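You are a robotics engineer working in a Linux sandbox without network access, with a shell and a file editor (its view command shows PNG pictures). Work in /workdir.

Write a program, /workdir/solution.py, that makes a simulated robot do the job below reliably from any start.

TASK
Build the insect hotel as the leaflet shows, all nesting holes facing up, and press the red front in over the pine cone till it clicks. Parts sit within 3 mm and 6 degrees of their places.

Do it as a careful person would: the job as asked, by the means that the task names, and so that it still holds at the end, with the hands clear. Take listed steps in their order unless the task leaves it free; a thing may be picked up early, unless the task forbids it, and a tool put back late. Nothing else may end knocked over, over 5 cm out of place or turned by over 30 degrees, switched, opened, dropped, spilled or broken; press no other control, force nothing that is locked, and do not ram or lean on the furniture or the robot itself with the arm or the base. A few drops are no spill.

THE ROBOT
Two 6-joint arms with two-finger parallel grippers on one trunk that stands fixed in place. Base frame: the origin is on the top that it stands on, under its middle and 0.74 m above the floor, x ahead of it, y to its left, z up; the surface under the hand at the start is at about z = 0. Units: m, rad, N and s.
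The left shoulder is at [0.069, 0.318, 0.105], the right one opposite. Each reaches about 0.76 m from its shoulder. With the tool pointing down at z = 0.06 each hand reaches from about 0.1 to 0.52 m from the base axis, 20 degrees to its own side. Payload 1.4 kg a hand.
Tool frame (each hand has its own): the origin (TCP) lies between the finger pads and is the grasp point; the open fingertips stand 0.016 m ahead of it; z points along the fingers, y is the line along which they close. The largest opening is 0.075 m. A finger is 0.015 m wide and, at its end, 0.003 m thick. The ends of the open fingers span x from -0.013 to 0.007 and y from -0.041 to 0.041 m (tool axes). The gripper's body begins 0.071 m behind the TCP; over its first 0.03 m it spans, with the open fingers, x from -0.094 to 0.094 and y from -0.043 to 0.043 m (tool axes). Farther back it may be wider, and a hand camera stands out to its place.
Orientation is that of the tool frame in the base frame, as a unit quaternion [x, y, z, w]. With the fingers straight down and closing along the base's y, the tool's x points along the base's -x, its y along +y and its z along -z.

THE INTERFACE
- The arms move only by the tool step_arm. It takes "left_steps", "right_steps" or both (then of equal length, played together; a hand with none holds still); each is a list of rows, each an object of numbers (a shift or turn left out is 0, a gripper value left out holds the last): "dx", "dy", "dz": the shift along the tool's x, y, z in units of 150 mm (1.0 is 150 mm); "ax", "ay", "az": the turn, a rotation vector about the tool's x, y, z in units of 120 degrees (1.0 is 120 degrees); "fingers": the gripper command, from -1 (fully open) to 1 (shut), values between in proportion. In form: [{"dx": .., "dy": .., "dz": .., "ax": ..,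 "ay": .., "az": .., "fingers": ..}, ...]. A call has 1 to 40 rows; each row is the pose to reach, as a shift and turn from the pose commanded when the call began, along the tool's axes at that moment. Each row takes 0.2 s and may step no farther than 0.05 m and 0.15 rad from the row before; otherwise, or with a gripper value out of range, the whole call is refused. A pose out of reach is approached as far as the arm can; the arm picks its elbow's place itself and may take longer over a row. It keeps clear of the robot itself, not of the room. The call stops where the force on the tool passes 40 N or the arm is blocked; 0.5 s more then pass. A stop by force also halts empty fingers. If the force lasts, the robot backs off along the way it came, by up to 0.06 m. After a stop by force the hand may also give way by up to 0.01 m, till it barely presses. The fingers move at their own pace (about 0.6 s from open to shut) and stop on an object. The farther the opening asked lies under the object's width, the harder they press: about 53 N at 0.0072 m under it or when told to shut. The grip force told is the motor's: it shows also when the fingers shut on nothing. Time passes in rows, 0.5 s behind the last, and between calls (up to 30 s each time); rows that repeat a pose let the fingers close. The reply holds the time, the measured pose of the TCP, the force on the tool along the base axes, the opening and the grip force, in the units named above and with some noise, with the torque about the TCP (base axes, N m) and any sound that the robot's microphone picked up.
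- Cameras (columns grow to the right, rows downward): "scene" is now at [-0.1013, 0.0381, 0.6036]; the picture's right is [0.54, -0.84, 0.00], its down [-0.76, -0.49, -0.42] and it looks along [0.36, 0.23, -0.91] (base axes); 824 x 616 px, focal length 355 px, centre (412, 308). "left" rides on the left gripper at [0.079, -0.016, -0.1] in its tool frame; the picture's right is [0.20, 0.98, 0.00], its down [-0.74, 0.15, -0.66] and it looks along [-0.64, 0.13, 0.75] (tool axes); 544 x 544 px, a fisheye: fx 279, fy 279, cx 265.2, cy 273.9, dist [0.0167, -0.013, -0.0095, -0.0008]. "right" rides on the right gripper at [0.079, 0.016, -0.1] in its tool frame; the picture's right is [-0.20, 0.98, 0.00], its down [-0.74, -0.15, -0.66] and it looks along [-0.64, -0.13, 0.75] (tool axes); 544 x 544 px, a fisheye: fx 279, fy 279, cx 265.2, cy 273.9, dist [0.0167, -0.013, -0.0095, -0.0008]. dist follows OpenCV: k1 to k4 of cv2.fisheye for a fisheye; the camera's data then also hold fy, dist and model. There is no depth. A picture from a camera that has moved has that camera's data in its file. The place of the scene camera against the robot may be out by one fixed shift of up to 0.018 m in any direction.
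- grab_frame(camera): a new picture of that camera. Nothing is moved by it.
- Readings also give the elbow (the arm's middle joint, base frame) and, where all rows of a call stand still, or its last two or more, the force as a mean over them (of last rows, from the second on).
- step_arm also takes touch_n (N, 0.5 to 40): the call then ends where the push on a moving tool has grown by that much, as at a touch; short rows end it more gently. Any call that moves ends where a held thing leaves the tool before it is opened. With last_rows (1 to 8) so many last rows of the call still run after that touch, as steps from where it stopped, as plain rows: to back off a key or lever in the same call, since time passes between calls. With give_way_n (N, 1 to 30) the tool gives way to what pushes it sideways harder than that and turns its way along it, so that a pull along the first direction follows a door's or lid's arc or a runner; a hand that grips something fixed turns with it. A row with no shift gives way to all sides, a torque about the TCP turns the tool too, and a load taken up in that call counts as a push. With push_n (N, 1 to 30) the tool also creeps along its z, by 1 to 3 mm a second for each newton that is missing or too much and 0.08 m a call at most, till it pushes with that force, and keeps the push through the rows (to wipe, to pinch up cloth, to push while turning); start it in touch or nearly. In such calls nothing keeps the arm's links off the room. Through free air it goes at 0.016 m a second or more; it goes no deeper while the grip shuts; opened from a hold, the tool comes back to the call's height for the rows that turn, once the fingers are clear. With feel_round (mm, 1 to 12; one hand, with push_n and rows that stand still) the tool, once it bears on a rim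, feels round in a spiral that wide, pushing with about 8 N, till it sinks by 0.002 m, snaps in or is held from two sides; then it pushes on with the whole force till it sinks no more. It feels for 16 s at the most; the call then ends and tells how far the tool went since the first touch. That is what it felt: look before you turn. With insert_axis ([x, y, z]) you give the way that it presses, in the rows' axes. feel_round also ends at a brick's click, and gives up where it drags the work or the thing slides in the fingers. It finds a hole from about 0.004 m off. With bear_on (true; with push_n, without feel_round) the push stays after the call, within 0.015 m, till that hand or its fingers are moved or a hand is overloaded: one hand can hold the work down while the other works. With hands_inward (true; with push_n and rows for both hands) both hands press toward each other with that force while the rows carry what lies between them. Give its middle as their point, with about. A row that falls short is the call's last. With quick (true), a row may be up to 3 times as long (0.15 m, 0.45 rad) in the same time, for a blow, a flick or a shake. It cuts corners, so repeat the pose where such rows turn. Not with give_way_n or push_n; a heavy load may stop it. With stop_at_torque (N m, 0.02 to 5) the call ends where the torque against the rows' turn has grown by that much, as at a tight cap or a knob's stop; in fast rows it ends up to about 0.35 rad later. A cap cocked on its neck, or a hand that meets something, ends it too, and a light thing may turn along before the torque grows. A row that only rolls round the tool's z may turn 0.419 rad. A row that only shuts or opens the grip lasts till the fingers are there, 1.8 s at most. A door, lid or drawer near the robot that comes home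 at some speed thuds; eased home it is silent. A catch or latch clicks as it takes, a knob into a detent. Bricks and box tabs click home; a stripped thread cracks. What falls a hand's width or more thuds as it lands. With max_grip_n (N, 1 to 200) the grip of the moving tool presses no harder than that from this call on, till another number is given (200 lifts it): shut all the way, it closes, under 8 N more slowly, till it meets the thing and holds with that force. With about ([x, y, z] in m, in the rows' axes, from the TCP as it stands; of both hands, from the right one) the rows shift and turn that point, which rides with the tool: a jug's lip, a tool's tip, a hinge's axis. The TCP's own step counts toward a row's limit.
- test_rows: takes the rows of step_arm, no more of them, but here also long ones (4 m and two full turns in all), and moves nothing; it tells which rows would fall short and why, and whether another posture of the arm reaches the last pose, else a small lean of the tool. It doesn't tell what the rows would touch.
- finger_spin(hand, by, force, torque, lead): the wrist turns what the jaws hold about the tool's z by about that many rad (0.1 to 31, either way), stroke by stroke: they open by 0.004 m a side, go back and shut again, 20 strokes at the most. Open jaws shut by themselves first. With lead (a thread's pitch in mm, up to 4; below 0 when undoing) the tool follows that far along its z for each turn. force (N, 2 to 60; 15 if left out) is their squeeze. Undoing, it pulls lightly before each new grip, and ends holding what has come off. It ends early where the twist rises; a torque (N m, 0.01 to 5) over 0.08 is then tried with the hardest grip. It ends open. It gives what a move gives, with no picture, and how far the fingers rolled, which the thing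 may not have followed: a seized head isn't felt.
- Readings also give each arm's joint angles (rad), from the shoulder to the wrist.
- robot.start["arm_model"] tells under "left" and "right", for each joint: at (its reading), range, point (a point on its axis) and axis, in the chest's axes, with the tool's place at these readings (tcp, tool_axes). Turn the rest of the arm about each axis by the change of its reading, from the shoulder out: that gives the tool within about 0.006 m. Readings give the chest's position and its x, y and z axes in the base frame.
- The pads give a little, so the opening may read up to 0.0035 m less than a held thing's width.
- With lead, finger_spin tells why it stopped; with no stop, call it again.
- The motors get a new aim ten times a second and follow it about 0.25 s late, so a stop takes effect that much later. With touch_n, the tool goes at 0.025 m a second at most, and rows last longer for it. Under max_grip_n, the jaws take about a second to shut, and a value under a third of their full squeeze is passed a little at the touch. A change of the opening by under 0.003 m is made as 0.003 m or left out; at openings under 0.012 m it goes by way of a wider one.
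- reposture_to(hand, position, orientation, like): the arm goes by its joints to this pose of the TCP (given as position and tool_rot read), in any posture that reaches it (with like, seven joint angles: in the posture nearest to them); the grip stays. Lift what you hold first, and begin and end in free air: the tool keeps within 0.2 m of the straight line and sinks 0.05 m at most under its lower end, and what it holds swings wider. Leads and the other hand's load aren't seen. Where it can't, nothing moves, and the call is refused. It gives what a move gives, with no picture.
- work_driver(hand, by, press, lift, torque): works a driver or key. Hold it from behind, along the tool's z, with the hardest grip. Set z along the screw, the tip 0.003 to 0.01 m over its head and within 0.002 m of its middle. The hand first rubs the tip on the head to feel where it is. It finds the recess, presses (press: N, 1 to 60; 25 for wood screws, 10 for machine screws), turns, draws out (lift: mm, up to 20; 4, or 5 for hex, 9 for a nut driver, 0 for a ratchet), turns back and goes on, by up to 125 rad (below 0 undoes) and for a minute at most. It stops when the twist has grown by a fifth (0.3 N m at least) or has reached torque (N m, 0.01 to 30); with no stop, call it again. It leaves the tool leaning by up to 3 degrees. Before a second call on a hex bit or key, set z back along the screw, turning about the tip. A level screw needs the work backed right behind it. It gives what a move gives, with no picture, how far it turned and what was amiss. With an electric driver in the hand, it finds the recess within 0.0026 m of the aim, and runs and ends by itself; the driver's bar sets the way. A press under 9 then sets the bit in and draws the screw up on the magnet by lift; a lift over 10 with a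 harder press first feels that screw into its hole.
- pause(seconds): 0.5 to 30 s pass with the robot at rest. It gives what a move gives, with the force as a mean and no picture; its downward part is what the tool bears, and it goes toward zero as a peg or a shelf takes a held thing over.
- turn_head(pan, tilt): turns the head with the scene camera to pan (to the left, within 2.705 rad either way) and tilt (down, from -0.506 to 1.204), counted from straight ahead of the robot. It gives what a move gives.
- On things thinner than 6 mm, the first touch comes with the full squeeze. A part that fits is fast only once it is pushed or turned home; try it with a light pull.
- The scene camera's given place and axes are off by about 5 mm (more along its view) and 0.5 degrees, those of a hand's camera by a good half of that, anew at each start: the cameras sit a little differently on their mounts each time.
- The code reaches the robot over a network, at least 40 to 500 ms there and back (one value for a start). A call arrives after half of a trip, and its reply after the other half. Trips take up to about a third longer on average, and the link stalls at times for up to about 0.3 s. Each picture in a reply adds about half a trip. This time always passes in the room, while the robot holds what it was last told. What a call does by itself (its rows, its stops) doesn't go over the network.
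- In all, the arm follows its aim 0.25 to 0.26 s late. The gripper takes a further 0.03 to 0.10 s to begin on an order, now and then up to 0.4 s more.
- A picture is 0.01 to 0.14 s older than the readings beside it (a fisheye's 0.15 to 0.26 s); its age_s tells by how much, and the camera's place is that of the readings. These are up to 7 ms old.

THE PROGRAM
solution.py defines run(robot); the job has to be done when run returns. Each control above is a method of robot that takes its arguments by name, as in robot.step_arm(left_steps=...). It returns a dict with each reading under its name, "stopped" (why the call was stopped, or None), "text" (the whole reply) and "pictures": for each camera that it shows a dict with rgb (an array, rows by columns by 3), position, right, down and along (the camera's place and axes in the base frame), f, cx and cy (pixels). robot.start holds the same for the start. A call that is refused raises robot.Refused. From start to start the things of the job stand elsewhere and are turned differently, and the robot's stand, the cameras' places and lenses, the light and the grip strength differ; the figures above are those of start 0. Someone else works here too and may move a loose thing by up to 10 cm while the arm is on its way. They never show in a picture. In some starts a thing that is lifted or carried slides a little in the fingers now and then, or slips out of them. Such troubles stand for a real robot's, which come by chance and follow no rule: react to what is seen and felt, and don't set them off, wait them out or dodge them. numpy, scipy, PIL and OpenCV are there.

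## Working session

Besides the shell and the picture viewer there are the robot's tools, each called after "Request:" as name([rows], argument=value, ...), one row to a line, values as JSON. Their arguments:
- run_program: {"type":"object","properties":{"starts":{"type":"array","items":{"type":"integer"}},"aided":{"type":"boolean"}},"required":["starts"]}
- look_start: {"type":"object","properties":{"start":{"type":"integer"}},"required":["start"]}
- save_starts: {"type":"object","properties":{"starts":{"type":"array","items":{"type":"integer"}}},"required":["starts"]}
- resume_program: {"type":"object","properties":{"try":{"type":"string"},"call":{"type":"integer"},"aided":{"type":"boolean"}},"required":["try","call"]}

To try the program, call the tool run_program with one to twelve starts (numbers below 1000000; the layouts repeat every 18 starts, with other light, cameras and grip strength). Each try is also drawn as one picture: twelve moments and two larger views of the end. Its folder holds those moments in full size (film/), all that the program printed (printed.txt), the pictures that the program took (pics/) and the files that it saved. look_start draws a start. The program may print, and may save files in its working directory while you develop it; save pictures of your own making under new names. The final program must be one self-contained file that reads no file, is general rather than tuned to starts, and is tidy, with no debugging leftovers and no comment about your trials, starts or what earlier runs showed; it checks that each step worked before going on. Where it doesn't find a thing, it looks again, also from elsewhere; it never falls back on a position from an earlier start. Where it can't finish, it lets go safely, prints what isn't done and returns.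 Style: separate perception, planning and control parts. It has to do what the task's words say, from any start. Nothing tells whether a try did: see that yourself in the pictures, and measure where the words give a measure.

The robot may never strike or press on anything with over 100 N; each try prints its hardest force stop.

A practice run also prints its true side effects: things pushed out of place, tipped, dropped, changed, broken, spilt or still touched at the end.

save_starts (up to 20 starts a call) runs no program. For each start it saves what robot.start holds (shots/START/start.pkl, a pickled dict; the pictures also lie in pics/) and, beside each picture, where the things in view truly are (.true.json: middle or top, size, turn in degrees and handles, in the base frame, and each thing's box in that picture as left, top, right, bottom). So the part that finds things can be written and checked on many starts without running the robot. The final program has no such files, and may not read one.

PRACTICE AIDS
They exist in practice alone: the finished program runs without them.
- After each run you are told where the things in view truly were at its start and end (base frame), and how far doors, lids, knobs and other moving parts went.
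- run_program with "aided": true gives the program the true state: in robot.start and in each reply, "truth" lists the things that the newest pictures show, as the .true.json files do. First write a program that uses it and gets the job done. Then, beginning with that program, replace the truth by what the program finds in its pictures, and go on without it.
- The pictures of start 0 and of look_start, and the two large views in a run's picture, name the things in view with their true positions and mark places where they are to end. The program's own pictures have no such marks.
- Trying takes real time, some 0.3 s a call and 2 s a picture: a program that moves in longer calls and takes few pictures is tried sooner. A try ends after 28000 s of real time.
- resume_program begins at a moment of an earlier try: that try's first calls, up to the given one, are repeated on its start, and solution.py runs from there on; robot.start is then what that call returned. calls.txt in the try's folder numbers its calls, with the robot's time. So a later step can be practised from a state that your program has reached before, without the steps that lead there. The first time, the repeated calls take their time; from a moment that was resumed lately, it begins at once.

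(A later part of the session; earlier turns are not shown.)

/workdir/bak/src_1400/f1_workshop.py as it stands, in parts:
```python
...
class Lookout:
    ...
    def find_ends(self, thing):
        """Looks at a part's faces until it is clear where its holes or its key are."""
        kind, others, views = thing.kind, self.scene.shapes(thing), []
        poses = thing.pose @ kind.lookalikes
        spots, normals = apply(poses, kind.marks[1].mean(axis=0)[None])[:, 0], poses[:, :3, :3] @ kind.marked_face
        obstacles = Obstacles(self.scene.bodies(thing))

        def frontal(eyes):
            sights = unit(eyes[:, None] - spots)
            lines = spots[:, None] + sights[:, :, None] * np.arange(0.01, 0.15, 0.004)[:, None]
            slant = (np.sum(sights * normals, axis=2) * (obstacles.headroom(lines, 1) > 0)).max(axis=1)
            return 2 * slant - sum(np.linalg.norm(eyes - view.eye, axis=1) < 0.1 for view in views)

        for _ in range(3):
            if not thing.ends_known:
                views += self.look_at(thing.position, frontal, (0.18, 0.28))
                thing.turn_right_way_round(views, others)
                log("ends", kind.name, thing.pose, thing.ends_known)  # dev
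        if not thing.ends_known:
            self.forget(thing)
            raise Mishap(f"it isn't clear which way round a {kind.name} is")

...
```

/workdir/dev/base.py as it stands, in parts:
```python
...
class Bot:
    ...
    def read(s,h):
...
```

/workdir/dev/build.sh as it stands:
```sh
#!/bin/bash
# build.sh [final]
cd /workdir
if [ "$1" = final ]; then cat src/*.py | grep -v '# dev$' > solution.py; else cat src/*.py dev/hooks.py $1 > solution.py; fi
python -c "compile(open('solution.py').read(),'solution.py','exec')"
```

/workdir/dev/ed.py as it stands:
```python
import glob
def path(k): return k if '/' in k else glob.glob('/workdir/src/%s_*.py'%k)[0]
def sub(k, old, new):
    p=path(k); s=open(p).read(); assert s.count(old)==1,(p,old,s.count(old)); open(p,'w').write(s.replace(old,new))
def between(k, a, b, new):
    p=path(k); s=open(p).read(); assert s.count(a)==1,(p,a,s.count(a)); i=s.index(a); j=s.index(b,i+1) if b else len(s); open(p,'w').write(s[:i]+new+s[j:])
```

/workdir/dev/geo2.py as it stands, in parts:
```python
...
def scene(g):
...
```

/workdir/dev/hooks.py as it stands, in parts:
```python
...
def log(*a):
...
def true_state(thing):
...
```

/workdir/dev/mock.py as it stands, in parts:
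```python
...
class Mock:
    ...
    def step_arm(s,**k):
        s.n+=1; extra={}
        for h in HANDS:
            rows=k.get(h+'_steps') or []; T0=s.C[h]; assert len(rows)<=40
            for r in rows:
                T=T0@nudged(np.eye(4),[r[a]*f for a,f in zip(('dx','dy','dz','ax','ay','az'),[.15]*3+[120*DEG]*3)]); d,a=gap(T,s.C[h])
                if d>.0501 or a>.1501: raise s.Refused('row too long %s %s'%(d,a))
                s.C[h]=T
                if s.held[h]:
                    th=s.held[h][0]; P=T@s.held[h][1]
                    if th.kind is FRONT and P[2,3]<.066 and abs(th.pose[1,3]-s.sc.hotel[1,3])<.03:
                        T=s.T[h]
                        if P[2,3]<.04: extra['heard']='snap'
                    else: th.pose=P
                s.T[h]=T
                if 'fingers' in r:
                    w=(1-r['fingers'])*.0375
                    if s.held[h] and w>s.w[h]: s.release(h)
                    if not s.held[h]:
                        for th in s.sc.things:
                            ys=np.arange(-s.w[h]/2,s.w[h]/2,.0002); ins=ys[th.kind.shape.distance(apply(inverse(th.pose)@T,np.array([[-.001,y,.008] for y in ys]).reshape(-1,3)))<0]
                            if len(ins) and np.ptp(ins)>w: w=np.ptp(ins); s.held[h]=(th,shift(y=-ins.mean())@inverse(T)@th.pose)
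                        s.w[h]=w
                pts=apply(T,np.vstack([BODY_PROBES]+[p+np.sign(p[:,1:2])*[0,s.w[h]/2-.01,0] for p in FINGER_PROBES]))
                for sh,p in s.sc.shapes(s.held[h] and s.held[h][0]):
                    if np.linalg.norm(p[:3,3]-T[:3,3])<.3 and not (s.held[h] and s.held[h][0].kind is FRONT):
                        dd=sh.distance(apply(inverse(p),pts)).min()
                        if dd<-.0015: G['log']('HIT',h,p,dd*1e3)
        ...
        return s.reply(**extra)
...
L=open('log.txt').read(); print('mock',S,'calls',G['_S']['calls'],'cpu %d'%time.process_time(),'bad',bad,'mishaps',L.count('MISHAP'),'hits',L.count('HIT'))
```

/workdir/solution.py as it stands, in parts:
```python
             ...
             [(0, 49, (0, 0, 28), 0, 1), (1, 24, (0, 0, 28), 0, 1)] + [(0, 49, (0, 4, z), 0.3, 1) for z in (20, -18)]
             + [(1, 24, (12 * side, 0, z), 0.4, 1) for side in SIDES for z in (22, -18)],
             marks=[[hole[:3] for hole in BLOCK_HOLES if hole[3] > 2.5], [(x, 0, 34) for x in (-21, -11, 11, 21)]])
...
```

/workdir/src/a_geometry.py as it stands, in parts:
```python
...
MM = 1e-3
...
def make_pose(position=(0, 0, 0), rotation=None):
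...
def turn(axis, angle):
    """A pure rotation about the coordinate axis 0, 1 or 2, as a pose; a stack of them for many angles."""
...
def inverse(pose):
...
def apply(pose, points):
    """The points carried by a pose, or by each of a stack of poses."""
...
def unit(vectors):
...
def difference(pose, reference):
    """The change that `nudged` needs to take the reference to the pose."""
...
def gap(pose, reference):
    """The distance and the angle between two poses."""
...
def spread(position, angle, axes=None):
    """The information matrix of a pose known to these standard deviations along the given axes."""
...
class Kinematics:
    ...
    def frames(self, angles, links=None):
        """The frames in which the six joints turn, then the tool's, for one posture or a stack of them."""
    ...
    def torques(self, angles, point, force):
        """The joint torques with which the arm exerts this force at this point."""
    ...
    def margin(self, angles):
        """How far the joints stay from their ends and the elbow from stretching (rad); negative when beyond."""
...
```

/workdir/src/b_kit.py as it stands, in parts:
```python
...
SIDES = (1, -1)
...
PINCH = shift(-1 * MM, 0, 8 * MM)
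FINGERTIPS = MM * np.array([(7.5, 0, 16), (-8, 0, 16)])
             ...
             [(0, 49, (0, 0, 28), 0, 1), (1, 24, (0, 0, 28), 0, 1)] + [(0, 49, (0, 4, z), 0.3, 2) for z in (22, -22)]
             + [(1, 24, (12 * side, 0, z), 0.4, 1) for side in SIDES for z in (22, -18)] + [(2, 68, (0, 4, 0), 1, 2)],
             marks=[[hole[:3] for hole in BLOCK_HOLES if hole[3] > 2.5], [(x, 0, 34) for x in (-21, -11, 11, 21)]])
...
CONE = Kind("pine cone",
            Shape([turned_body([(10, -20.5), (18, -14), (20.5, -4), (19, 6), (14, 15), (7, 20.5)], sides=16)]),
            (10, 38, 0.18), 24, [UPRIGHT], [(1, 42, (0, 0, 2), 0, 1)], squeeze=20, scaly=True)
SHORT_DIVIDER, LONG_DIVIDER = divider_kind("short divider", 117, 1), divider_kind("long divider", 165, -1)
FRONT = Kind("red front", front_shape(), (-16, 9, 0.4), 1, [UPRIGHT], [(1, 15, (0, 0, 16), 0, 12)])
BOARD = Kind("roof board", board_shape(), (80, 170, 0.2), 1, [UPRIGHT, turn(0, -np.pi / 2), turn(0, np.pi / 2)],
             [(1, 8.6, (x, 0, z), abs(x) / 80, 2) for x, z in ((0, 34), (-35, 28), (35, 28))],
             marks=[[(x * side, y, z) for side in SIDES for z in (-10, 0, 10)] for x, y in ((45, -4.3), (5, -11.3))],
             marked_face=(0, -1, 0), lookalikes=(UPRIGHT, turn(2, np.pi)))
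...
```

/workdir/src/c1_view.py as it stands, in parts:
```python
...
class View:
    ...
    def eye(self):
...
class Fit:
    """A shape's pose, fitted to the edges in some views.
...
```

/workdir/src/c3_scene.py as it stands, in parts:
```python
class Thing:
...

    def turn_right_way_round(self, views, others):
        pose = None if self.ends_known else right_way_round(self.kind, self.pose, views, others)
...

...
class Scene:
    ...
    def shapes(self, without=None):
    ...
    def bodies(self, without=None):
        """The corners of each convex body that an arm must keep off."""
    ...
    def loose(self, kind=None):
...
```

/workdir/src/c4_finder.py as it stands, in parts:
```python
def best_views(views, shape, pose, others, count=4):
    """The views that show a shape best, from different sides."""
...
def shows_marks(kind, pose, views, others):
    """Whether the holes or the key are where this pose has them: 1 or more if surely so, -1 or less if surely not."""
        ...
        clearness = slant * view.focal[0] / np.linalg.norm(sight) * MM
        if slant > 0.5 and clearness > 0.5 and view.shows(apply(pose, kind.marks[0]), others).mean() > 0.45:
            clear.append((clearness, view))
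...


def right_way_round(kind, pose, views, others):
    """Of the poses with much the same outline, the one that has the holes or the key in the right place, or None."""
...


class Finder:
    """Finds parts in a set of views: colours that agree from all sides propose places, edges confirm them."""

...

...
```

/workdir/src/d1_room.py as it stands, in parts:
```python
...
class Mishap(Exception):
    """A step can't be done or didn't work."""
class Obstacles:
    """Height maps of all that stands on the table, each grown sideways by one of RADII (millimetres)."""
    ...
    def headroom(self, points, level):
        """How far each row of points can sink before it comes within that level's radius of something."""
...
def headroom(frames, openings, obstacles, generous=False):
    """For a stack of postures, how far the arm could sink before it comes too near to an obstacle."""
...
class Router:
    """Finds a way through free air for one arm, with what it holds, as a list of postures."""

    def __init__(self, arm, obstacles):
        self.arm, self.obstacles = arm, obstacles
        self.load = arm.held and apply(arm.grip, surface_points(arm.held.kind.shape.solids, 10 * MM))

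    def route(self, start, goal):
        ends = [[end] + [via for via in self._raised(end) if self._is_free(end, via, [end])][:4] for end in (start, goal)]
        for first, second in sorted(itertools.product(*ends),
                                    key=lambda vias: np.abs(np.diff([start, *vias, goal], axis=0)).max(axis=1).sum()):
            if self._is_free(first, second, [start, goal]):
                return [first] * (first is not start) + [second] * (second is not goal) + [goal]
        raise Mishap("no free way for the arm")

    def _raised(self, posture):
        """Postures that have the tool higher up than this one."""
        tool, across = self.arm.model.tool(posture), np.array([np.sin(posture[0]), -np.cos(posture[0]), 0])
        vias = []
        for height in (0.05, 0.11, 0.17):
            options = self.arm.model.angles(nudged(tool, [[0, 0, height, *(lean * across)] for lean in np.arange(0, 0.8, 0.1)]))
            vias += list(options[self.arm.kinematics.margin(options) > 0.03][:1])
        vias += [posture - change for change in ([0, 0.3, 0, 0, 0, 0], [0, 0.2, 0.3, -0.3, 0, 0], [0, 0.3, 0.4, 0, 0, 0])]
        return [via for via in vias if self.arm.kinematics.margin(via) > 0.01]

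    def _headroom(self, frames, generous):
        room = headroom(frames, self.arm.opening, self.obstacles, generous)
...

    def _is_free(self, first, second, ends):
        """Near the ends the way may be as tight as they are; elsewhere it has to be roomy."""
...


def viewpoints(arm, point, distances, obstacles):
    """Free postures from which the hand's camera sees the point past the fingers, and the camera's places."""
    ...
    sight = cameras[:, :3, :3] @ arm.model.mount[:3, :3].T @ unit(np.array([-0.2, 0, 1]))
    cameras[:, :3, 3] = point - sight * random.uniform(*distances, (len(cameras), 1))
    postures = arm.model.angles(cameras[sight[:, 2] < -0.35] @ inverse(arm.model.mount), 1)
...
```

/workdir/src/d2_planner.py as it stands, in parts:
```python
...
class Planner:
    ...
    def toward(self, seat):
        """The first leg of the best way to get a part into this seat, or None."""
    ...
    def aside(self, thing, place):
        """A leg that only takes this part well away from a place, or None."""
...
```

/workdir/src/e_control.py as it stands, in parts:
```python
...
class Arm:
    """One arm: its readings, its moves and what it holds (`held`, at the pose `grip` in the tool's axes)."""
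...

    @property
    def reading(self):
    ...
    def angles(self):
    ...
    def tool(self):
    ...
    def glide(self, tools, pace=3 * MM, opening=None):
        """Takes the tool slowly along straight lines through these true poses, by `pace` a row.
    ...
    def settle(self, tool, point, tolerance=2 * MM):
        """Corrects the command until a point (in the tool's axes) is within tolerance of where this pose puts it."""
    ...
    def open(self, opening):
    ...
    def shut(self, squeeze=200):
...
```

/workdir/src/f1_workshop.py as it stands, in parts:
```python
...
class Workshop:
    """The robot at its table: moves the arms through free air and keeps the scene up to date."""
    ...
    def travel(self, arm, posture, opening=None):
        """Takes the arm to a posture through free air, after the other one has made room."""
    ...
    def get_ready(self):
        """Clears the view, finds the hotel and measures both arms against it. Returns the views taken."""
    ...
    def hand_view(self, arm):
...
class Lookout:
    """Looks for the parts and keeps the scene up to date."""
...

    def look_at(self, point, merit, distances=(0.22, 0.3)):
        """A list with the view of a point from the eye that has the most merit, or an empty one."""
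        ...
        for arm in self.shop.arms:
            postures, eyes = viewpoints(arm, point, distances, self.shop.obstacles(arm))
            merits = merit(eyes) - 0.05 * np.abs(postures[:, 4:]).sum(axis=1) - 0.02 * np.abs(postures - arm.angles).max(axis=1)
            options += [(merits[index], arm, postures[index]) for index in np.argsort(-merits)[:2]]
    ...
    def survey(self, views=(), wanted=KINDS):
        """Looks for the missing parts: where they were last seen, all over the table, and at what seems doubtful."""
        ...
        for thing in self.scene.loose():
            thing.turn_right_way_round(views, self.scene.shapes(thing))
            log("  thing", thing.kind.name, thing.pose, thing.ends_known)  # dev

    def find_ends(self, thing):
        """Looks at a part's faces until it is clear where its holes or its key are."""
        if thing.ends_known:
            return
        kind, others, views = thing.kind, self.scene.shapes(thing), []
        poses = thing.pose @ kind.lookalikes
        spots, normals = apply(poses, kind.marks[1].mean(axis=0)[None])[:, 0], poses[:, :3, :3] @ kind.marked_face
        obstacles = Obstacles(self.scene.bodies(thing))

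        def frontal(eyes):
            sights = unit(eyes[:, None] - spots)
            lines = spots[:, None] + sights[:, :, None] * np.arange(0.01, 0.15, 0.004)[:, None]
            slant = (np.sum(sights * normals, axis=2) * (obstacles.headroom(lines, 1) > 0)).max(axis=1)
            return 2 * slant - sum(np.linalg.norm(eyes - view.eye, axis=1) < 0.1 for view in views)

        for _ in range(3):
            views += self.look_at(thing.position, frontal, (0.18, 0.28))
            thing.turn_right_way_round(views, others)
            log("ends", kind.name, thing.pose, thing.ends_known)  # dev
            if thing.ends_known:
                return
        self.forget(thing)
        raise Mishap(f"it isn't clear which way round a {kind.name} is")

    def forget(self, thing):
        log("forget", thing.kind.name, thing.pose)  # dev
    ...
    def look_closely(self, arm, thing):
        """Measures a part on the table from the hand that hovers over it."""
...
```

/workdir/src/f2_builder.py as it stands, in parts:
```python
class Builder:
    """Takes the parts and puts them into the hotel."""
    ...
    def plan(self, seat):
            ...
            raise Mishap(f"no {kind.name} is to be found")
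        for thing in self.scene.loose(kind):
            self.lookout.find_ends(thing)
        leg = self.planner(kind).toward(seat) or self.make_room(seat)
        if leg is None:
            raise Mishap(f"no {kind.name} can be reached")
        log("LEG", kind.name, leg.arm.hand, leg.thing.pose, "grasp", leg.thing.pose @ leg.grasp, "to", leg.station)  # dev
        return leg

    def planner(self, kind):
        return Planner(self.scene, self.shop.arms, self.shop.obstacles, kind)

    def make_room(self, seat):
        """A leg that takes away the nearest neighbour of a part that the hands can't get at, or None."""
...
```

View /workdir/view/a.png

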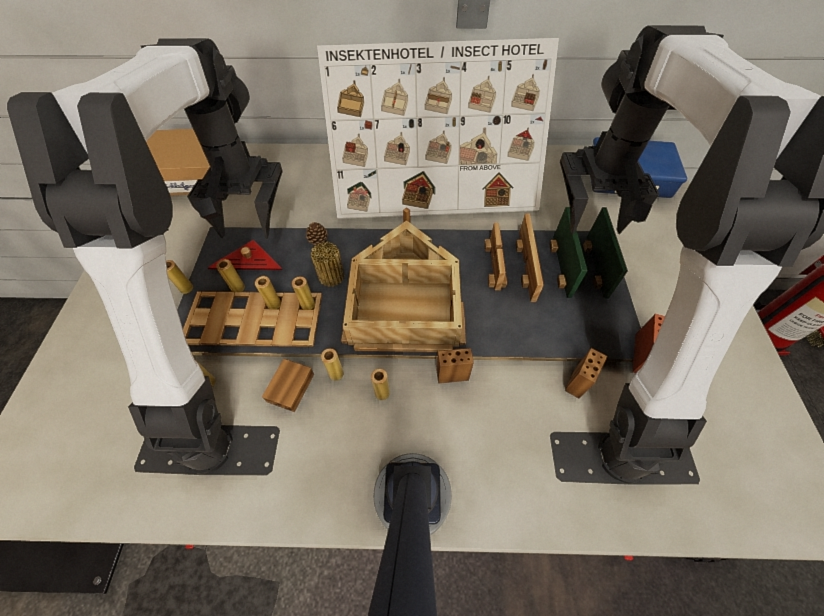

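```bash
cd /workdir && python - <<'EOF'
exec(open('/workdir/dev/ed.py').read())
sub('b','''for side in SIDES for z in (22, -18)],''','''for side in SIDES for z in (22, -18)] + [(2, 68, (0, 4, 0), 1, 2)],''')
sub('dev/mock.py',"extra['sounds']=['a click']","extra['heard']='snap'")
EOF
cat > dev/x1.py <<'EOF'
def STEPWISE(seat): return seat.kind in (SHORT_DIVIDER, LONG_DIVIDER, BOARD, FRONT) and _START % 2
EOF
(python dev/mock.py 9 dev/x1.py > /tmp/a.txt 2>&1 & python dev/mock.py 12 dev/x1.py > /tmp/b.txt 2>&1; wait); tail -n 5 /tmp/a.txt /tmp/b.txt; grep -h "MISHAP\|HIT\|GIVEN" /tmp/mock/m_start{9,12}/log.txt | cut -c1-150 | head -20
```

```text
==> /tmp/a.txt <==
mock 9 calls 796 cpu 159 bad [(8, 86), (9, 93), (10, 105), (11, 458)] mishaps 24 hits 0

==> /tmp/b.txt <==
mock 12 calls 551 cpu 116 bad [(1, 3), (11, 5), (14, 26)] mishaps 7 hits 13
 226   56 MISHAP it isn't clear which way round a drilled block is
 244   59 MISHAP it isn't clear which way round a drilled block is
 262   63 MISHAP it isn't clear which way round a drilled block is
 280   67 MISHAP it isn't clear which way round a drilled block is
 298   70 MISHAP it isn't clear which way round a drilled block is
 316   74 MISHAP it isn't clear which way round a drilled block is
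 316   74 GIVEN UP drilled block it isn't clear which way round a drilled block is
 334   78 MISHAP it isn't clear which way round a drilled block is
 352   82 MISHAP it isn't clear which way round a drilled block is
 370   86 MISHAP it isn't clear which way round a drilled block is
 388   90 MISHAP it isn't clear which way round a drilled block is
 406   94 MISHAP it isn't clear which way round a drilled block is
 424   98 MISHAP it isn't clear which way round a drilled block is
 424   98 GIVEN UP drilled block it isn't clear which way round a drilled block is
 442  102 MISHAP it isn't clear which way round a drilled block is
 460  106 MISHAP it isn't clear which way round a drilled block is
 478  110 MISHAP it isn't clear which way round a drilled block is
 496  114 MISHAP it isn't clear which way round a drilled block is
 514  118 MISHAP it isn't clear which way round a drilled block is
 532  122 MISHAP it isn't clear which way round a drilled block is
```

```bash
cd /workdir && awk '$1>=195 && $1<=226' /tmp/mock/m_start9/log.txt | cut -c1-170 | tail -22; grep -n "MISHAP\|HIT\|GIVEN\|LEG" /tmp/mock/m_start12/log.txt | cut -c1-120 | grep -B1 "MISHAP\|HIT\|GIVEN" | uniq -f2 | head -24
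```

```text
 201   53 closely bamboo tube <338.6 322.4 46.8 yaw-0.9 lean-0.7,-0.3> 0.921 1 [0.54 -0.43 -0.22 1.61 -2.76 -1.20] 60
 204   54 at grasp [-0.23 -0.37 -2.16] 
 205   54 shut 23.2 24 [-0.2 -0.4 -2.2 1.6 4.6 -0.6]
 207   54 in hand 0.949 70 [0.01 -0.07 -0.02 -0.66 3.16 -0.50] 62
 209   54 in hand 0.86 70 [0.23 -0.07 -0.40 0.09 -2.11 -2.36] 63
 209   54 hotel 0.748 543 [-0.4 0.1 0.4 1.4 3.6 -1.9] 63
 210   54   start [0.16 -0.55 1.00] room -18.9
 211   54   reached [-3.1 -0.1 38.9] [-3.9 -0.0 38.0] [-2.4 -7.1 1.0] [0, 0, 0]
 212   54   reached [-0.6 1.2 17.3] [-2.0 0.0 18.9] [3.7 -1.3 -0.5] [0, 0, 0]
 215   54 hotel 0.817 563 [0.36 -0.35 -0.03 -1.22 -1.54 -0.62] 64
 215   54 SEATED bamboo tube 0.836 [-0.02 0.65 -0.93 -1.12 -1.81 -0.89]  64
 219   55 bearings right 0.975 385 [0.06 0.02 -0.13 -0.48 0.49 -0.21]
 219   55     marks drilled block <156.2 196.3 11.9 yaw71.8 lean71.8,-18.2 LYING> 0.791 -0.0177
 219   55 ends drilled block <156.2 196.3 11.9 yaw71.8 lean71.8,-18.2 LYING> False
 223   55 bearings left 0.889 643 [-0.35 0.17 0.19 0.95 0.38 0.39]
 223   55     marks drilled block <156.2 196.3 11.9 yaw71.8 lean71.8,-18.2 LYING> 0.791 -0.0177
 223   55 ends drilled block <156.2 196.3 11.9 yaw71.8 lean71.8,-18.2 LYING> False
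 226   56 bearings right 0.956 417 [0.10 -0.06 0.09 0.06 1.24 -0.54]
 226   56     marks drilled block <156.2 196.3 11.9 yaw71.8 lean71.8,-18.2 LYING> 0.791 -0.0177
 226   56 ends drilled block <156.2 196.3 11.9 yaw71.8 lean71.8,-18.2 LYING> False
 226   56 forget drilled block <156.2 196.3 11.9 yaw71.8 lean71.8,-18.2 LYING>
 226   56 MISHAP it isn't clear which way round a drilled block is
157: 138   42 LEG bamboo tube left <339.1 507.7 48.2 yaw2.1 lean-0.8,-0.6> grasp <336.6 506.1 83.8 yaw-147.9 lean9.3,5.9
167: 152   43 HIT left <291.9 119.2 46.0 yaw90.2 lean0.4,0.2> -2.1
--
238: 236   53 LEG drilled block left <179.6 -77.8 38.7 yaw20.7 lean-13.9,-5.3> grasp <170.1 -78.8 73.2 yaw108.1 lean17.3
247: 249   54 HIT left <291.9 119.2 46.0 yaw90.2 lean0.4,0.2> -1.65
250: 250   54 HIT left <295.0 120.0 0.0 yaw0.0 lean0.0,0.0> -1.75
251: 250   54 HIT left <291.9 119.2 46.0 yaw90.2 lean0.4,0.2> -1.78
252: 250   54 HIT left <295.0 120.0 0.0 yaw0.0 lean0.0,0.0> -1.75
253: 250   54 HIT left <291.9 119.2 46.0 yaw90.2 lean0.4,0.2> -1.78
254: 250   54 HIT left <295.0 120.0 0.0 yaw0.0 lean0.0,0.0> -1.75
255: 250   54 HIT left <291.9 119.2 46.0 yaw90.2 lean0.4,0.2> -1.78
271: 258   55 MISHAP it isn't clear which way round a nesting brick is
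--
304: 299   64 LEG nesting brick right <276.7 -153.9 48.5 yaw60.0 lean-60.0,30.0 LYING> grasp <248.5 -137.6 54.4 yaw-30.0
314: 318   65 HIT right <321.8 165.4 54.0 yaw0.2 lean0.6,-0.7> -1.66
315: 318   65 HIT right <321.8 165.4 54.0 yaw0.2 lean0.6,-0.7> -1.61
--
353: 369   79 LEG bamboo tube right <126.7 -138.4 11.8 yaw180.0 lean-90.0,0.0 LYING> grasp <97.8 -138.4 21.3 yaw180.0 le
358: 380   80 MISHAP no free way for the arm
362: 385   81 LEG bamboo tube right <127.1 -137.7 11.9 yaw-9.5 lean-90.0,-0.0 LYING> grasp <98.2 -137.7 21.3 yaw-180.0 l
367: 393   82 MISHAP no free way for the arm
371: 398   87 LEG bamboo tube right <127.9 -138.4 12.1 yaw-1.6 lean-89.5,0.3 LYING> grasp <98.9 -138.2 21.4 yaw179.7 lea
376: 406   88 MISHAP no free way for the arm
380: 411   93 LEG bamboo tube right <128.7 -139.0 12.3 yaw-2.5 lean-89.2,0.4 LYING> grasp <97.4 -138.8 19.4 yaw-0.4 lean
```

```bash
cd /workdir && cat > /tmp/dbg.py <<'EOF'
_route=Router.route
def route(s,start,goal):
    try: return _route(s,start,goal)
    except Mishap:
        log('NOWAY',s.arm.hand,start,goal,s.arm.model.tool(start),s.arm.model.tool(goal))
        for e in (start,goal):
            for v in [e]+s._raised(e):
                F=s.arm.model.frames(v[None]); log('NOWAY   ',v,F[0,-1],s._is_free(e,v,[e]),s._headroom(F,False)*1e3,s._headroom(F,True)*1e3)
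        raise SystemExit
Router.route=route
EOF
python dev/mock.py 12 /tmp/dbg.py; grep NOWAY /tmp/mock/m_start12/log.txt | cut -c1-220;  grep -B12 "which way round a nest" /tmp/mock/m_start12/log.txt | grep -v bearings | cut -c1-150 | head -12
```

```text
mock 12 calls 491 cpu 91 bad [(1, 3), (11, 5)] mishaps 1 hits 10
 259   53     marks nesting brick <147.2 -256.9 23.8 yaw-152.0 lean11.6,78.4 LYING> 0.951 0
 259   53 ends nesting brick <147.2 -256.9 23.8 yaw-152.0 lean-78.4,11.6 LYING> False
 261   53     marks nesting brick <147.2 -256.9 23.8 yaw-152.0 lean11.6,78.4 LYING> 0.951 0
 261   53     marks nesting brick <147.2 -256.9 23.8 yaw-152.0 lean11.6,78.4 LYING> 0.876 -0.00775
 261   53 ends nesting brick <147.2 -256.9 23.8 yaw-152.0 lean-78.4,11.6 LYING> False
 263   54     marks nesting brick <147.2 -256.9 23.8 yaw-152.0 lean11.6,78.4 LYING> 0.951 0
 263   54     marks nesting brick <147.2 -256.9 23.8 yaw-152.0 lean11.6,78.4 LYING> 0.876 -0.00775
 263   54     marks nesting brick <147.2 -256.9 23.8 yaw-152.0 lean11.6,78.4 LYING> 0.756 0
 263   54 ends nesting brick <147.2 -256.9 23.8 yaw-152.0 lean-78.4,11.6 LYING> False
 263   54 forget nesting brick <147.2 -256.9 23.8 yaw-152.0 lean-78.4,11.6 LYING>
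 263   54 MISHAP it isn't clear which way round a nesting brick is
```

```bash
cd /workdir && python - <<'EOF'
exec(open('/workdir/dev/ed.py').read())
between('d1','    def route(self','    def _raised','''    def route(self, start, goal):
        """The shortest way that clears whatever part may stand on the table, or else a roomy one, or any."""
        firsts, lasts = ([end] + [via for via in self._raised(end) if self._grade(end, via, [end]) > 0][:4]
                         for end in (start, goal))
        detours = np.random.default_rng(0).uniform(np.minimum(start, goal) - [0.3, 0.6, 0.4, 0.2, 0.2, 0.3],
                                                   np.maximum(start, goal) + [0.3, 0.0, 0.1, 0.2, 0.2, 0.3], (200, 6))
        detours = detours[self.arm.kinematics.margin(detours) > 0.05]
        detours = detours[self._headroom(self.arm.model.frames(detours), True) > 30 * MM][:20]
        grade = functools.lru_cache(None)(lambda first, second: self._grade(np.array(first), np.array(second), [start, goal]))
        for wanted, middles in ((self.HIGH, [[]]), (self.ROOMY, [[]]), (self.ROOMY, detours[:, None]),
                                (self.TIGHT, [[], *detours[:, None]])):
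            ways = [list(dict.fromkeys(map(tuple, [start, first, *middle, last, goal])))
                    for first, middle, last in itertools.product(firsts, middles, lasts)]
            for way in sorted(ways, key=lambda way: np.abs(np.diff(way, axis=0)).max(axis=1).sum() + 0.05 * len(way)):
                if all(grade(*stretch) >= wanted for stretch in zip(way, way[1:])):
                    return np.array(way[1:] or way)
        raise Mishap("no free way for the arm")

''')
between('d1','    def _is_free(','def viewpoints','''    def _grade(self, first, second, ends):
        """How free a stretch is, or zero. Near the ends of the way it may be as tight as they are."""
        frames = self.arm.model.frames(np.linspace(first, second, 3 + int(np.abs(second - first).max() / 0.03)))
        ends = self.arm.model.frames(np.array(ends))
        if self._headroom(frames, False).min() < min(2 * MM, self._headroom(ends, False).min() - 0.5 * MM):
            return 0
        distance, angle = np.transpose([gap(frames[:, -1], end[-1]) for end in ends], (1, 0, 2))
        frames = frames[(distance + 0.05 * angle).min(axis=0) > 85 * MM]
        if self._headroom(frames, True).min(initial=1) < 8 * MM:
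            return self.TIGHT
        lowest = apply(frames[:, -1], FINGERTIPS if self.load is None else self.load)[..., 2].min(initial=1)
        return self.HIGH if lowest > 88 * MM else self.ROOMY


''')
sub('d1','''as a list of postures."""
''','''as a list of postures."""

    TIGHT, ROOMY, HIGH = 1, 2, 3
''')
between('c4','def right_way_round','class Finder','''def right_way_round(verdicts, lead=1.0):
    """Which of a part's lookalike poses these verdicts on its marks single out, or None."""
    second, best = np.argsort(verdicts)[-2:]
    return best if verdicts[best] >= 1 or verdicts[second] <= -lead < verdicts[best] else None


''')
sub('c4','slant > 0.5 and clearness > 0.5','slant > 0.4 and clearness > 0.5')
between('c3','    def turn_right_way_round','    @property','''    def turn_right_way_round(self, views, others, lead=1.0):
        """Settles where the holes or the key are, if the views tell. Returns the verdict on each lookalike pose."""
        poses = self.pose @ self.kind.lookalikes
        verdicts = np.array([shows_marks(self.kind, pose, views, others) for pose in poses])
        best = right_way_round(verdicts, lead)
        if best is not None:
            views = best_views(views, self.kind.shape, poses[best], others)
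            self.pose = Fit(self.kind.shape, poses[best], views, spread(2 * MM, 0.02), 6, others).pose
            self.ends_known = True
        return verdicts

''')
sub('f1','''            thing.turn_right_way_round(views, self.scene.shapes(thing))
''','''            if not thing.ends_known:
                thing.turn_right_way_round(views, self.scene.shapes(thing))
''')
between('f1','        if thing.ends_known:\n            return\n        kind','    def forget','''        kind, others, views = thing.kind, self.scene.shapes(thing), []
        poses = thing.pose @ kind.lookalikes
        spots, normals = apply(poses, kind.marks[1].mean(axis=0)[None])[:, 0], poses[:, :3, :3] @ kind.marked_face
        obstacles, verdicts = Obstacles(self.scene.bodies(thing)), np.zeros(len(poses))

        def frontal(eyes):
            sights = unit(eyes[:, None] - spots)
            lines = spots[:, None] + sights[:, :, None] * np.arange(0.01, 0.15, 0.004)[:, None]
            slants = np.sum(sights * normals, axis=2) * (obstacles.headroom(lines, 1) > 0) * (verdicts > -1)
            return slants.max(axis=1) - 0.3 * sum(np.linalg.norm(eyes - view.eye, axis=1) < 0.05 for view in views)

        for lead in [1.0] * (len(poses) + 1) + [0.3]:
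            views += self.look_at(thing.position, frontal, (0.18, 0.32))
            verdicts = thing.turn_right_way_round(views, others, lead)
            log("ends", kind.name, thing.pose, verdicts)  # dev
            if thing.ends_known:
                return
        self.forget(thing)
        raise Mishap(f"it isn't clear which way round a {kind.name} is")

''')
between('f2','        for thing in self.scene.loose(kind):\n            self.lookout.find_ends','        log("LEG"','''        leg = self.planner(kind).toward(seat)
        unclear = [thing for thing in ([leg.thing] if leg else self.scene.loose(kind)) if not thing.ends_known]
        if unclear:
            self.lookout.find_ends(unclear[0])
            return self.plan(seat)
        leg = leg or self.make_room(seat)
        if leg is None:
            raise Mishap(f"no {kind.name} can be reached")
''')
EOF
cat > dev/x1.py <<'EOF'
def STEPWISE(seat): return seat.kind in (SHORT_DIVIDER, LONG_DIVIDER, BOARD, FRONT) and _START % 2
if _START==35:
  def _run(robot):
    shop=Workshop(robot); views=shop.get_ready(); L=Lookout(shop); L.survey(views); _S['shop']=shop; B=Builder(shop,L)
    th=shop.scene.loose(CONE)[0]; arm=shop.arms[0]
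    def tool(z): return make_pose(th.position+[0,0,z*MM])@turn(2,-.3)@turn(1,np.pi)@inverse(PINCH)
    shop.travel(arm,arm.model.angles(tool(55)),.06); L.look_closely(arm,th)
    for z in (24,21,18,15,12,9,6,3,0,-4):
        arm.glide([tool(z)]); arm.settle(tool(z),PINCH[:3,3],MM); arm.shut(20); w=arm.opening; h=difference(arm.tool,tool(0))[2]
        arm.glide([tool(z+10)]); v=shop.hand_view(arm); log('CONE',z,h*1e3,w*1e3,arm.opening*1e3,true_state(th),v.n); arm.glide([tool(z-1)]); arm.open(.06)
    arm.glide([tool(55)])
EOF
(python dev/mock.py 9 dev/x1.py > /tmp/a.txt 2>&1 & (python dev/mock.py 35 dev/x1.py; python dev/mock.py 5 dev/x1.py) > /tmp/b.txt 2>&1; wait); tail -n 5 /tmp/a.txt /tmp/b.txt; grep -h "MISHAP\|GIVEN" /tmp/mock/m_start{9,5}/log.txt | cut -c1-150 | head -10
```

```text
==> /tmp/a.txt <==
mock 9 calls 495 cpu 102 bad [(9, 3), (11, 10)] mishaps 0 hits 11

==> /tmp/b.txt <==
    ~~~~~~~~~^^^^^^^^^^^^
  File "/workdir/src/e_control.py", line 104, in glide
    raise Mishap("a pose is out of reach")
Mishap: a pose is out of reach
mock 5 calls 765 cpu 187 bad [(4, 3), (11, 560), (14, 26)] mishaps 12 hits 14
 322   74 MISHAP it isn't clear which way round a nesting brick is
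 350   80 MISHAP it isn't clear which way round a nesting brick is
 378   86 MISHAP it isn't clear which way round a nesting brick is
 406   93 MISHAP it isn't clear which way round a nesting brick is
 434  100 MISHAP it isn't clear which way round a nesting brick is
 462  107 MISHAP it isn't clear which way round a nesting brick is
 462  107 GIVEN UP nesting brick it isn't clear which way round a nesting brick is
 519  120 MISHAP it isn't clear which way round a bamboo tube is
 541  130 MISHAP it isn't clear which way round a bamboo tube is
 563  140 MISHAP it isn't clear which way round a bamboo tube is
```

```bash
cd /workdir; grep " ends \|LEG nest" /tmp/mock/m_start5/log.txt | cut -c1-130 | awk 'NR<=12 || ($1>495 && $1<522)'; grep -A14 "LEG nest" /tmp/mock/m_start9/log.txt | tail -9 | cut -c1-150
```

```text
 198   55 ends bamboo tube <172.1 153.2 11.4 yaw7.5 lean-88.7,-1.3 LYING> [1.30 0.00]
 202   56 ends bamboo tube <300.1 460.3 11.9 yaw-93.9 lean-0.5,89.5 LYING> [0.00 -0.58]
 204   56 ends bamboo tube <299.7 461.2 11.8 yaw-85.6 lean-0.6,89.4 LYING> [0.00 -1.18]
 262   63 ends drilled block <163.5 -206.9 25.7 yaw-108.6 lean87.7,2.3 LYING> [0.00 0.00]
 266   63 ends drilled block <163.5 -206.9 25.7 yaw-108.6 lean87.7,2.3 LYING> [0.00 0.00]
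 268   63 ends drilled block <163.5 -206.9 25.7 yaw-108.6 lean87.7,2.3 LYING> [0.00 0.00]
 271   64 ends drilled block <163.4 -206.9 25.5 yaw-102.5 lean-87.7,-2.3 LYING> [0.00 1.13]
 308   72 ends nesting brick <238.9 -440.5 23.4 yaw173.1 lean-10.3,79.7 LYING> [-0.98 0.00 0.00 0.00]
 310   72 ends nesting brick <238.9 -440.5 23.4 yaw173.1 lean-10.3,79.7 LYING> [-0.98 0.00 0.00 0.00]
 312   73 ends nesting brick <238.9 -440.5 23.4 yaw173.1 lean-10.3,79.7 LYING> [-0.98 0.00 0.00 -1.01]
 314   73 ends nesting brick <238.9 -440.5 23.4 yaw173.1 lean-10.3,79.7 LYING> [-1.30 0.00 0.00 -1.01]
 318   73 ends nesting brick <238.9 -440.5 23.4 yaw173.1 lean-10.3,79.7 LYING> [-1.70 0.00 0.00 -1.01]
 513  119 ends bamboo tube <164.2 314.8 12.0 yaw-139.3 lean-89.7,0.3 LYING> [0.00 -0.29]
 515  119 ends bamboo tube <164.2 314.8 12.0 yaw-139.3 lean-89.7,0.3 LYING> [0.00 -0.29]
 517  120 ends bamboo tube <164.2 314.8 12.0 yaw-139.3 lean-89.7,0.3 LYING> [0.00 -0.29]
 519  120 ends bamboo tube <164.2 314.8 12.0 yaw-139.3 lean-89.7,0.3 LYING> [0.00 -0.29]
 315   82 hotel 0.764 437 [-0.11 0.01 0.15 -0.26 -0.05 0.04] 95
 316   83   start [8.8 -7.3 9.5] room -2.31
 320   83   reached [-9.7 9.1 36.2] [-4.0 4.0 36.0] [16.2 27.3 1.3] [0, 0, 0]
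 321   83   reached [-8.0 7.3 0.5] [-2.00 2.00 2.31] [16.2 27.4 2.0] [0, 0, 0]
 322   83 HIT left <276.8 63.2 54.0 yaw-59.6 lean0.2,-0.4> -2.37
 322   83 HIT left <276.8 63.2 54.0 yaw-59.6 lean0.2,-0.4> -2.37
 322   83 HIT left <276.8 63.2 54.0 yaw-59.6 lean0.2,-0.4> -2.37
 323   83 HIT left <276.8 63.2 54.0 yaw-59.6 lean0.2,-0.4> -2.58
 323   83 HIT left <276.8 63.2 54.0 yaw-59.6 lean0.2,-0.4> -2.22
```

```bash
cd /workdir && python - <<'EOF'
exec(open('/workdir/dev/ed.py').read())
between('d1','def viewpoints','    cameras[:, :3, 3] =','''AHEAD, BESIDE_THE_FINGERS = [(-0.2, 0, 1)], [(-0.45, 0.6, 0.68), (-0.45, -0.6, 0.68)]


def viewpoints(arm, point, distances, obstacles, sights=AHEAD):
    """Free postures from which the hand's camera sees the point along one of the sights, and the camera's places."""
    random = np.random.default_rng(0)
    cameras = np.tile(np.eye(4), (12000 * len(sights), 1, 1))
    cameras[:, :3, :3] = Rotation.random(len(cameras), random_state=0).as_matrix()
    in_camera = np.repeat(unit(np.array(sights)) @ arm.model.mount[:3, :3], 12000, axis=0)
    sight = np.sum(cameras[:, :3, :3] * in_camera[:, None], axis=2)
''')
sub('f1','def look_at(self, point, merit, distances=(0.22, 0.3)):','def look_at(self, point, merit, distances=(0.22, 0.3), sights=AHEAD):')
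sub('f1','distances, self.shop.obstacles(arm))\n            merits','distances, self.shop.obstacles(arm), sights)\n            merits')
sub('f1','frontal, (0.18, 0.32))','frontal, (0.18, 0.32), AHEAD + BESIDE_THE_FINGERS)')
sub('f1','''            return slants.max(axis=1) - 0.3 * sum(''','''            clearness = slants.max(axis=1) * 0.5 / np.linalg.norm(eyes - thing.position, axis=1)
            return slants.max(axis=1) + clearness - 0.5 * sum(''')
sub('f1','''            if thing.ends_known:
                return
        self.forget(thing)
        raise Mishap(f"it isn't clear which way round a {kind.name} is")
''','''            if thing.ends_known:
                return True
        return False
''')
sub('f1','where its holes or its key are."""\n        kind','where its holes or its key are. Tells whether it is."""\n        kind')
sub('f2','''        if unclear:
            self.lookout.find_ends(unclear[0])
            return self.plan(seat)
        leg = leg or self.make_room(seat)
''','''        if unclear and self.lookout.find_ends(unclear[0]):
            return self.plan(seat)
        if unclear:
            leg = self.planner(kind).aside(unclear[0], unclear[0].position)
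        leg = leg or self.make_room(seat)
''')
sub('dev/x1.py',"turn(2,-.3)@turn(1,np.pi)@inverse","turn(2,-.3)@turn(1,np.pi-.25)@inverse")
sub('dev/mock.py',"                s.C[h]=T\n","""                s.C[h]=T
                if s.held[h]:
                    K=s.K[h]; q=K.angles(T); T=K.tool(q-K.torques(q,(T@s.held[h][1])[:3,3],[0,0,s.held[h][0].kind.weight])/Arm.STIFFNESS)
                q=s.K[h].angles(T); T=s.K[h].tool(np.clip(s.K[h].angles(s.T[h]),q-Arm.FRICTION,q+Arm.FRICTION))
""")
EOF
(python dev/mock.py 12 dev/x1.py > /tmp/a.txt 2>&1 & (python dev/mock.py 35 dev/x1.py; python dev/mock.py 5 dev/x1.py) > /tmp/b.txt 2>&1; wait); tail -n 3 /tmp/a.txt /tmp/b.txt; grep -h "MISHAP\|GIVEN\| ends " /tmp/mock/m_start{12,5}/log.txt | cut -c1-130 | head -24
```

```text
==> /tmp/a.txt <==
mock 12 calls 522 cpu 132 bad [] mishaps 3 hits 15

==> /tmp/b.txt <==
mock 35 calls 126 cpu 44 bad [(0, 196), (1, 249), (2, 139), (3, 116), (4, 130), (5, 105), (6, 108), (7, 132), (8, 102), (9, 118), (10, 129), (11, 379), (12, 209), (13, 185), (14, 207), (15, 165), (16, 305), (17, 346), (18, 235)] mishaps 0 hits 22
mock 5 calls 547 cpu 137 bad [(11, 4), (12, 3), (13, 3), (14, 27)] mishaps 6 hits 6
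 243   60 ends nesting brick <149.8 -245.1 36.0 yaw78.4 lean78.4,-11.6 LYING> [0.00 0.00 0.00 0.00]
 245   60 ends nesting brick <149.8 -245.1 36.0 yaw78.4 lean78.4,-11.6 LYING> [0.00 0.00 0.00 0.00]
 247   61 ends nesting brick <149.8 -245.1 36.0 yaw78.4 lean78.4,-11.6 LYING> [0.00 0.00 0.00 -1.49]
 252   61 ends nesting brick <149.8 -245.1 36.0 yaw78.4 lean78.4,-11.6 LYING> [0.00 0.00 0.00 -1.49]
 256   62 ends nesting brick <150.6 -245.2 34.0 yaw78.5 lean-78.2,11.5 LYING> [0.00 0.00 1.54 -1.49]
 264   65 MISHAP the fingers didn't close on the nesting brick
 267   68 MISHAP a part isn't where it was
 279   72 ends nesting brick <146.9 -256.8 23.7 yaw-161.0 lean-78.4,11.6 LYING> [0.00 -1.05 0.00 0.00]
 281   73 ends nesting brick <146.9 -256.8 23.7 yaw-161.0 lean-78.4,11.6 LYING> [0.00 -1.05 -0.79 0.00]
 285   73 ends nesting brick <146.9 -256.8 23.7 yaw-161.0 lean-78.4,11.6 LYING> [0.00 -1.05 -0.79 -0.64]
 287   74 ends nesting brick <146.9 -256.8 23.7 yaw-161.0 lean-78.4,11.6 LYING> [0.00 -1.05 -0.79 -0.64]
 289   74 ends nesting brick <146.9 -256.8 23.7 yaw-161.0 lean-78.4,11.6 LYING> [0.00 -1.05 -1.26 -0.64]
 291   75 ends nesting brick <147.0 -256.9 23.7 yaw-171.8 lean-78.2,11.7 LYING> [0.00 -1.05 -1.26 -0.64]
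 356   90 ends bamboo tube <277.2 574.1 12.0 yaw-99.8 lean1.6,88.4 LYING> [0.00 -0.78]
 358   91 ends bamboo tube <277.2 574.2 12.0 yaw-70.4 lean1.6,88.4 LYING> [0.00 -1.54]
 366   97 MISHAP the fingers didn't close on the bamboo tube
 368  103 ends bamboo tube <436.5 564.6 11.5 yaw-85.6 lean-0.1,89.9 LYING> [0.00 -0.75]
 370  103 ends bamboo tube <436.6 565.0 11.4 yaw96.7 lean-0.2,89.8 LYING> [0.00 -1.40]
 472  124 ends roof board <402.1 -170.1 51.6 yaw-0.1 lean-0.1,-0.0> [0.00 -1.23]
 490  127 ends roof board <401.4 -234.9 51.7 yaw0.2 lean-0.2,0.1> [0.00 -1.25]
 198   55 ends bamboo tube <171.8 153.4 11.7 yaw6.5 lean-88.9,-1.1 LYING> [0.00 -0.77]
 200   56 ends bamboo tube <171.4 153.3 11.4 yaw-2.0 lean-88.8,-1.2 LYING> [0.00 -1.52]
 258   63 ends drilled block <163.4 -206.9 25.6 yaw-106.2 lean87.7,2.3 LYING> [-0.95 0.00]
 260   63 ends drilled block <163.4 -206.7 25.8 yaw-97.4 lean-87.8,-2.2 LYING> [-1.62 0.00]
```

```bash
cd /workdir && grep -h "MISHAP\|GIVEN" /tmp/mock/m_start5/log.txt | cut -c1-130 | head -3;  grep -h -B4 "MISHAP" /tmp/mock/m_start5/log.txt | cut -c1-200 | head -5; grep HIT /tmp/mock/m_start35/log.txt | sort -k8 | tail -2; cp -r src bak/src_1700
```

```text
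 393   95 MISHAP the fingers didn't close on the bamboo tube
 401  101 MISHAP the fingers didn't close on the bamboo tube
 409  107 MISHAP the fingers didn't close on the bamboo tube
 383   94 LEG bamboo tube left <163.7 315.5 11.6 yaw8.0 lean-89.8,0.2 LYING> grasp <188.5 315.4 26.5 yaw179.8 lean-19.9,0.1 DOWN> to <93.9 480.2 11.8 yaw180.0 lean-90.0,0.0 LYING>
 387   95 closely bamboo tube <164.3 315.0 11.3 yaw26.1 lean-89.8,0.2 LYING> 0.97 1 [0.58 -0.49 -0.24 -0.03 0.78 1.25] 116
 390   95 at grasp [0.01 -0.44 -0.02] 
 391   95 shut 18.6 24 [0.8 -0.4 -0.6 -2.5 -4.1 3.3]
 393   95 MISHAP the fingers didn't close on the bamboo tube
  76   41 HIT left <464.5 167.3 32.0 yaw-2.2 lean-0.0,0.0> -9.35
  76   41 HIT left <464.5 167.3 32.0 yaw-2.2 lean-0.0,0.0> -9.35
```

```bash
cd /workdir && python - <<'EOF'
exec(open('/workdir/dev/ed.py').read())
sub('dev/mock.py',"np.array([[-.001,y,.008] for y in ys]).reshape(-1,3)))<0]","np.array([[[-.001,y,z] for z in(.008,.014)] for y in ys]).reshape(-1,2,3))).min(1)<0]")
EOF
dev/build.sh dev/x1.py
```

```text
(no output)
```

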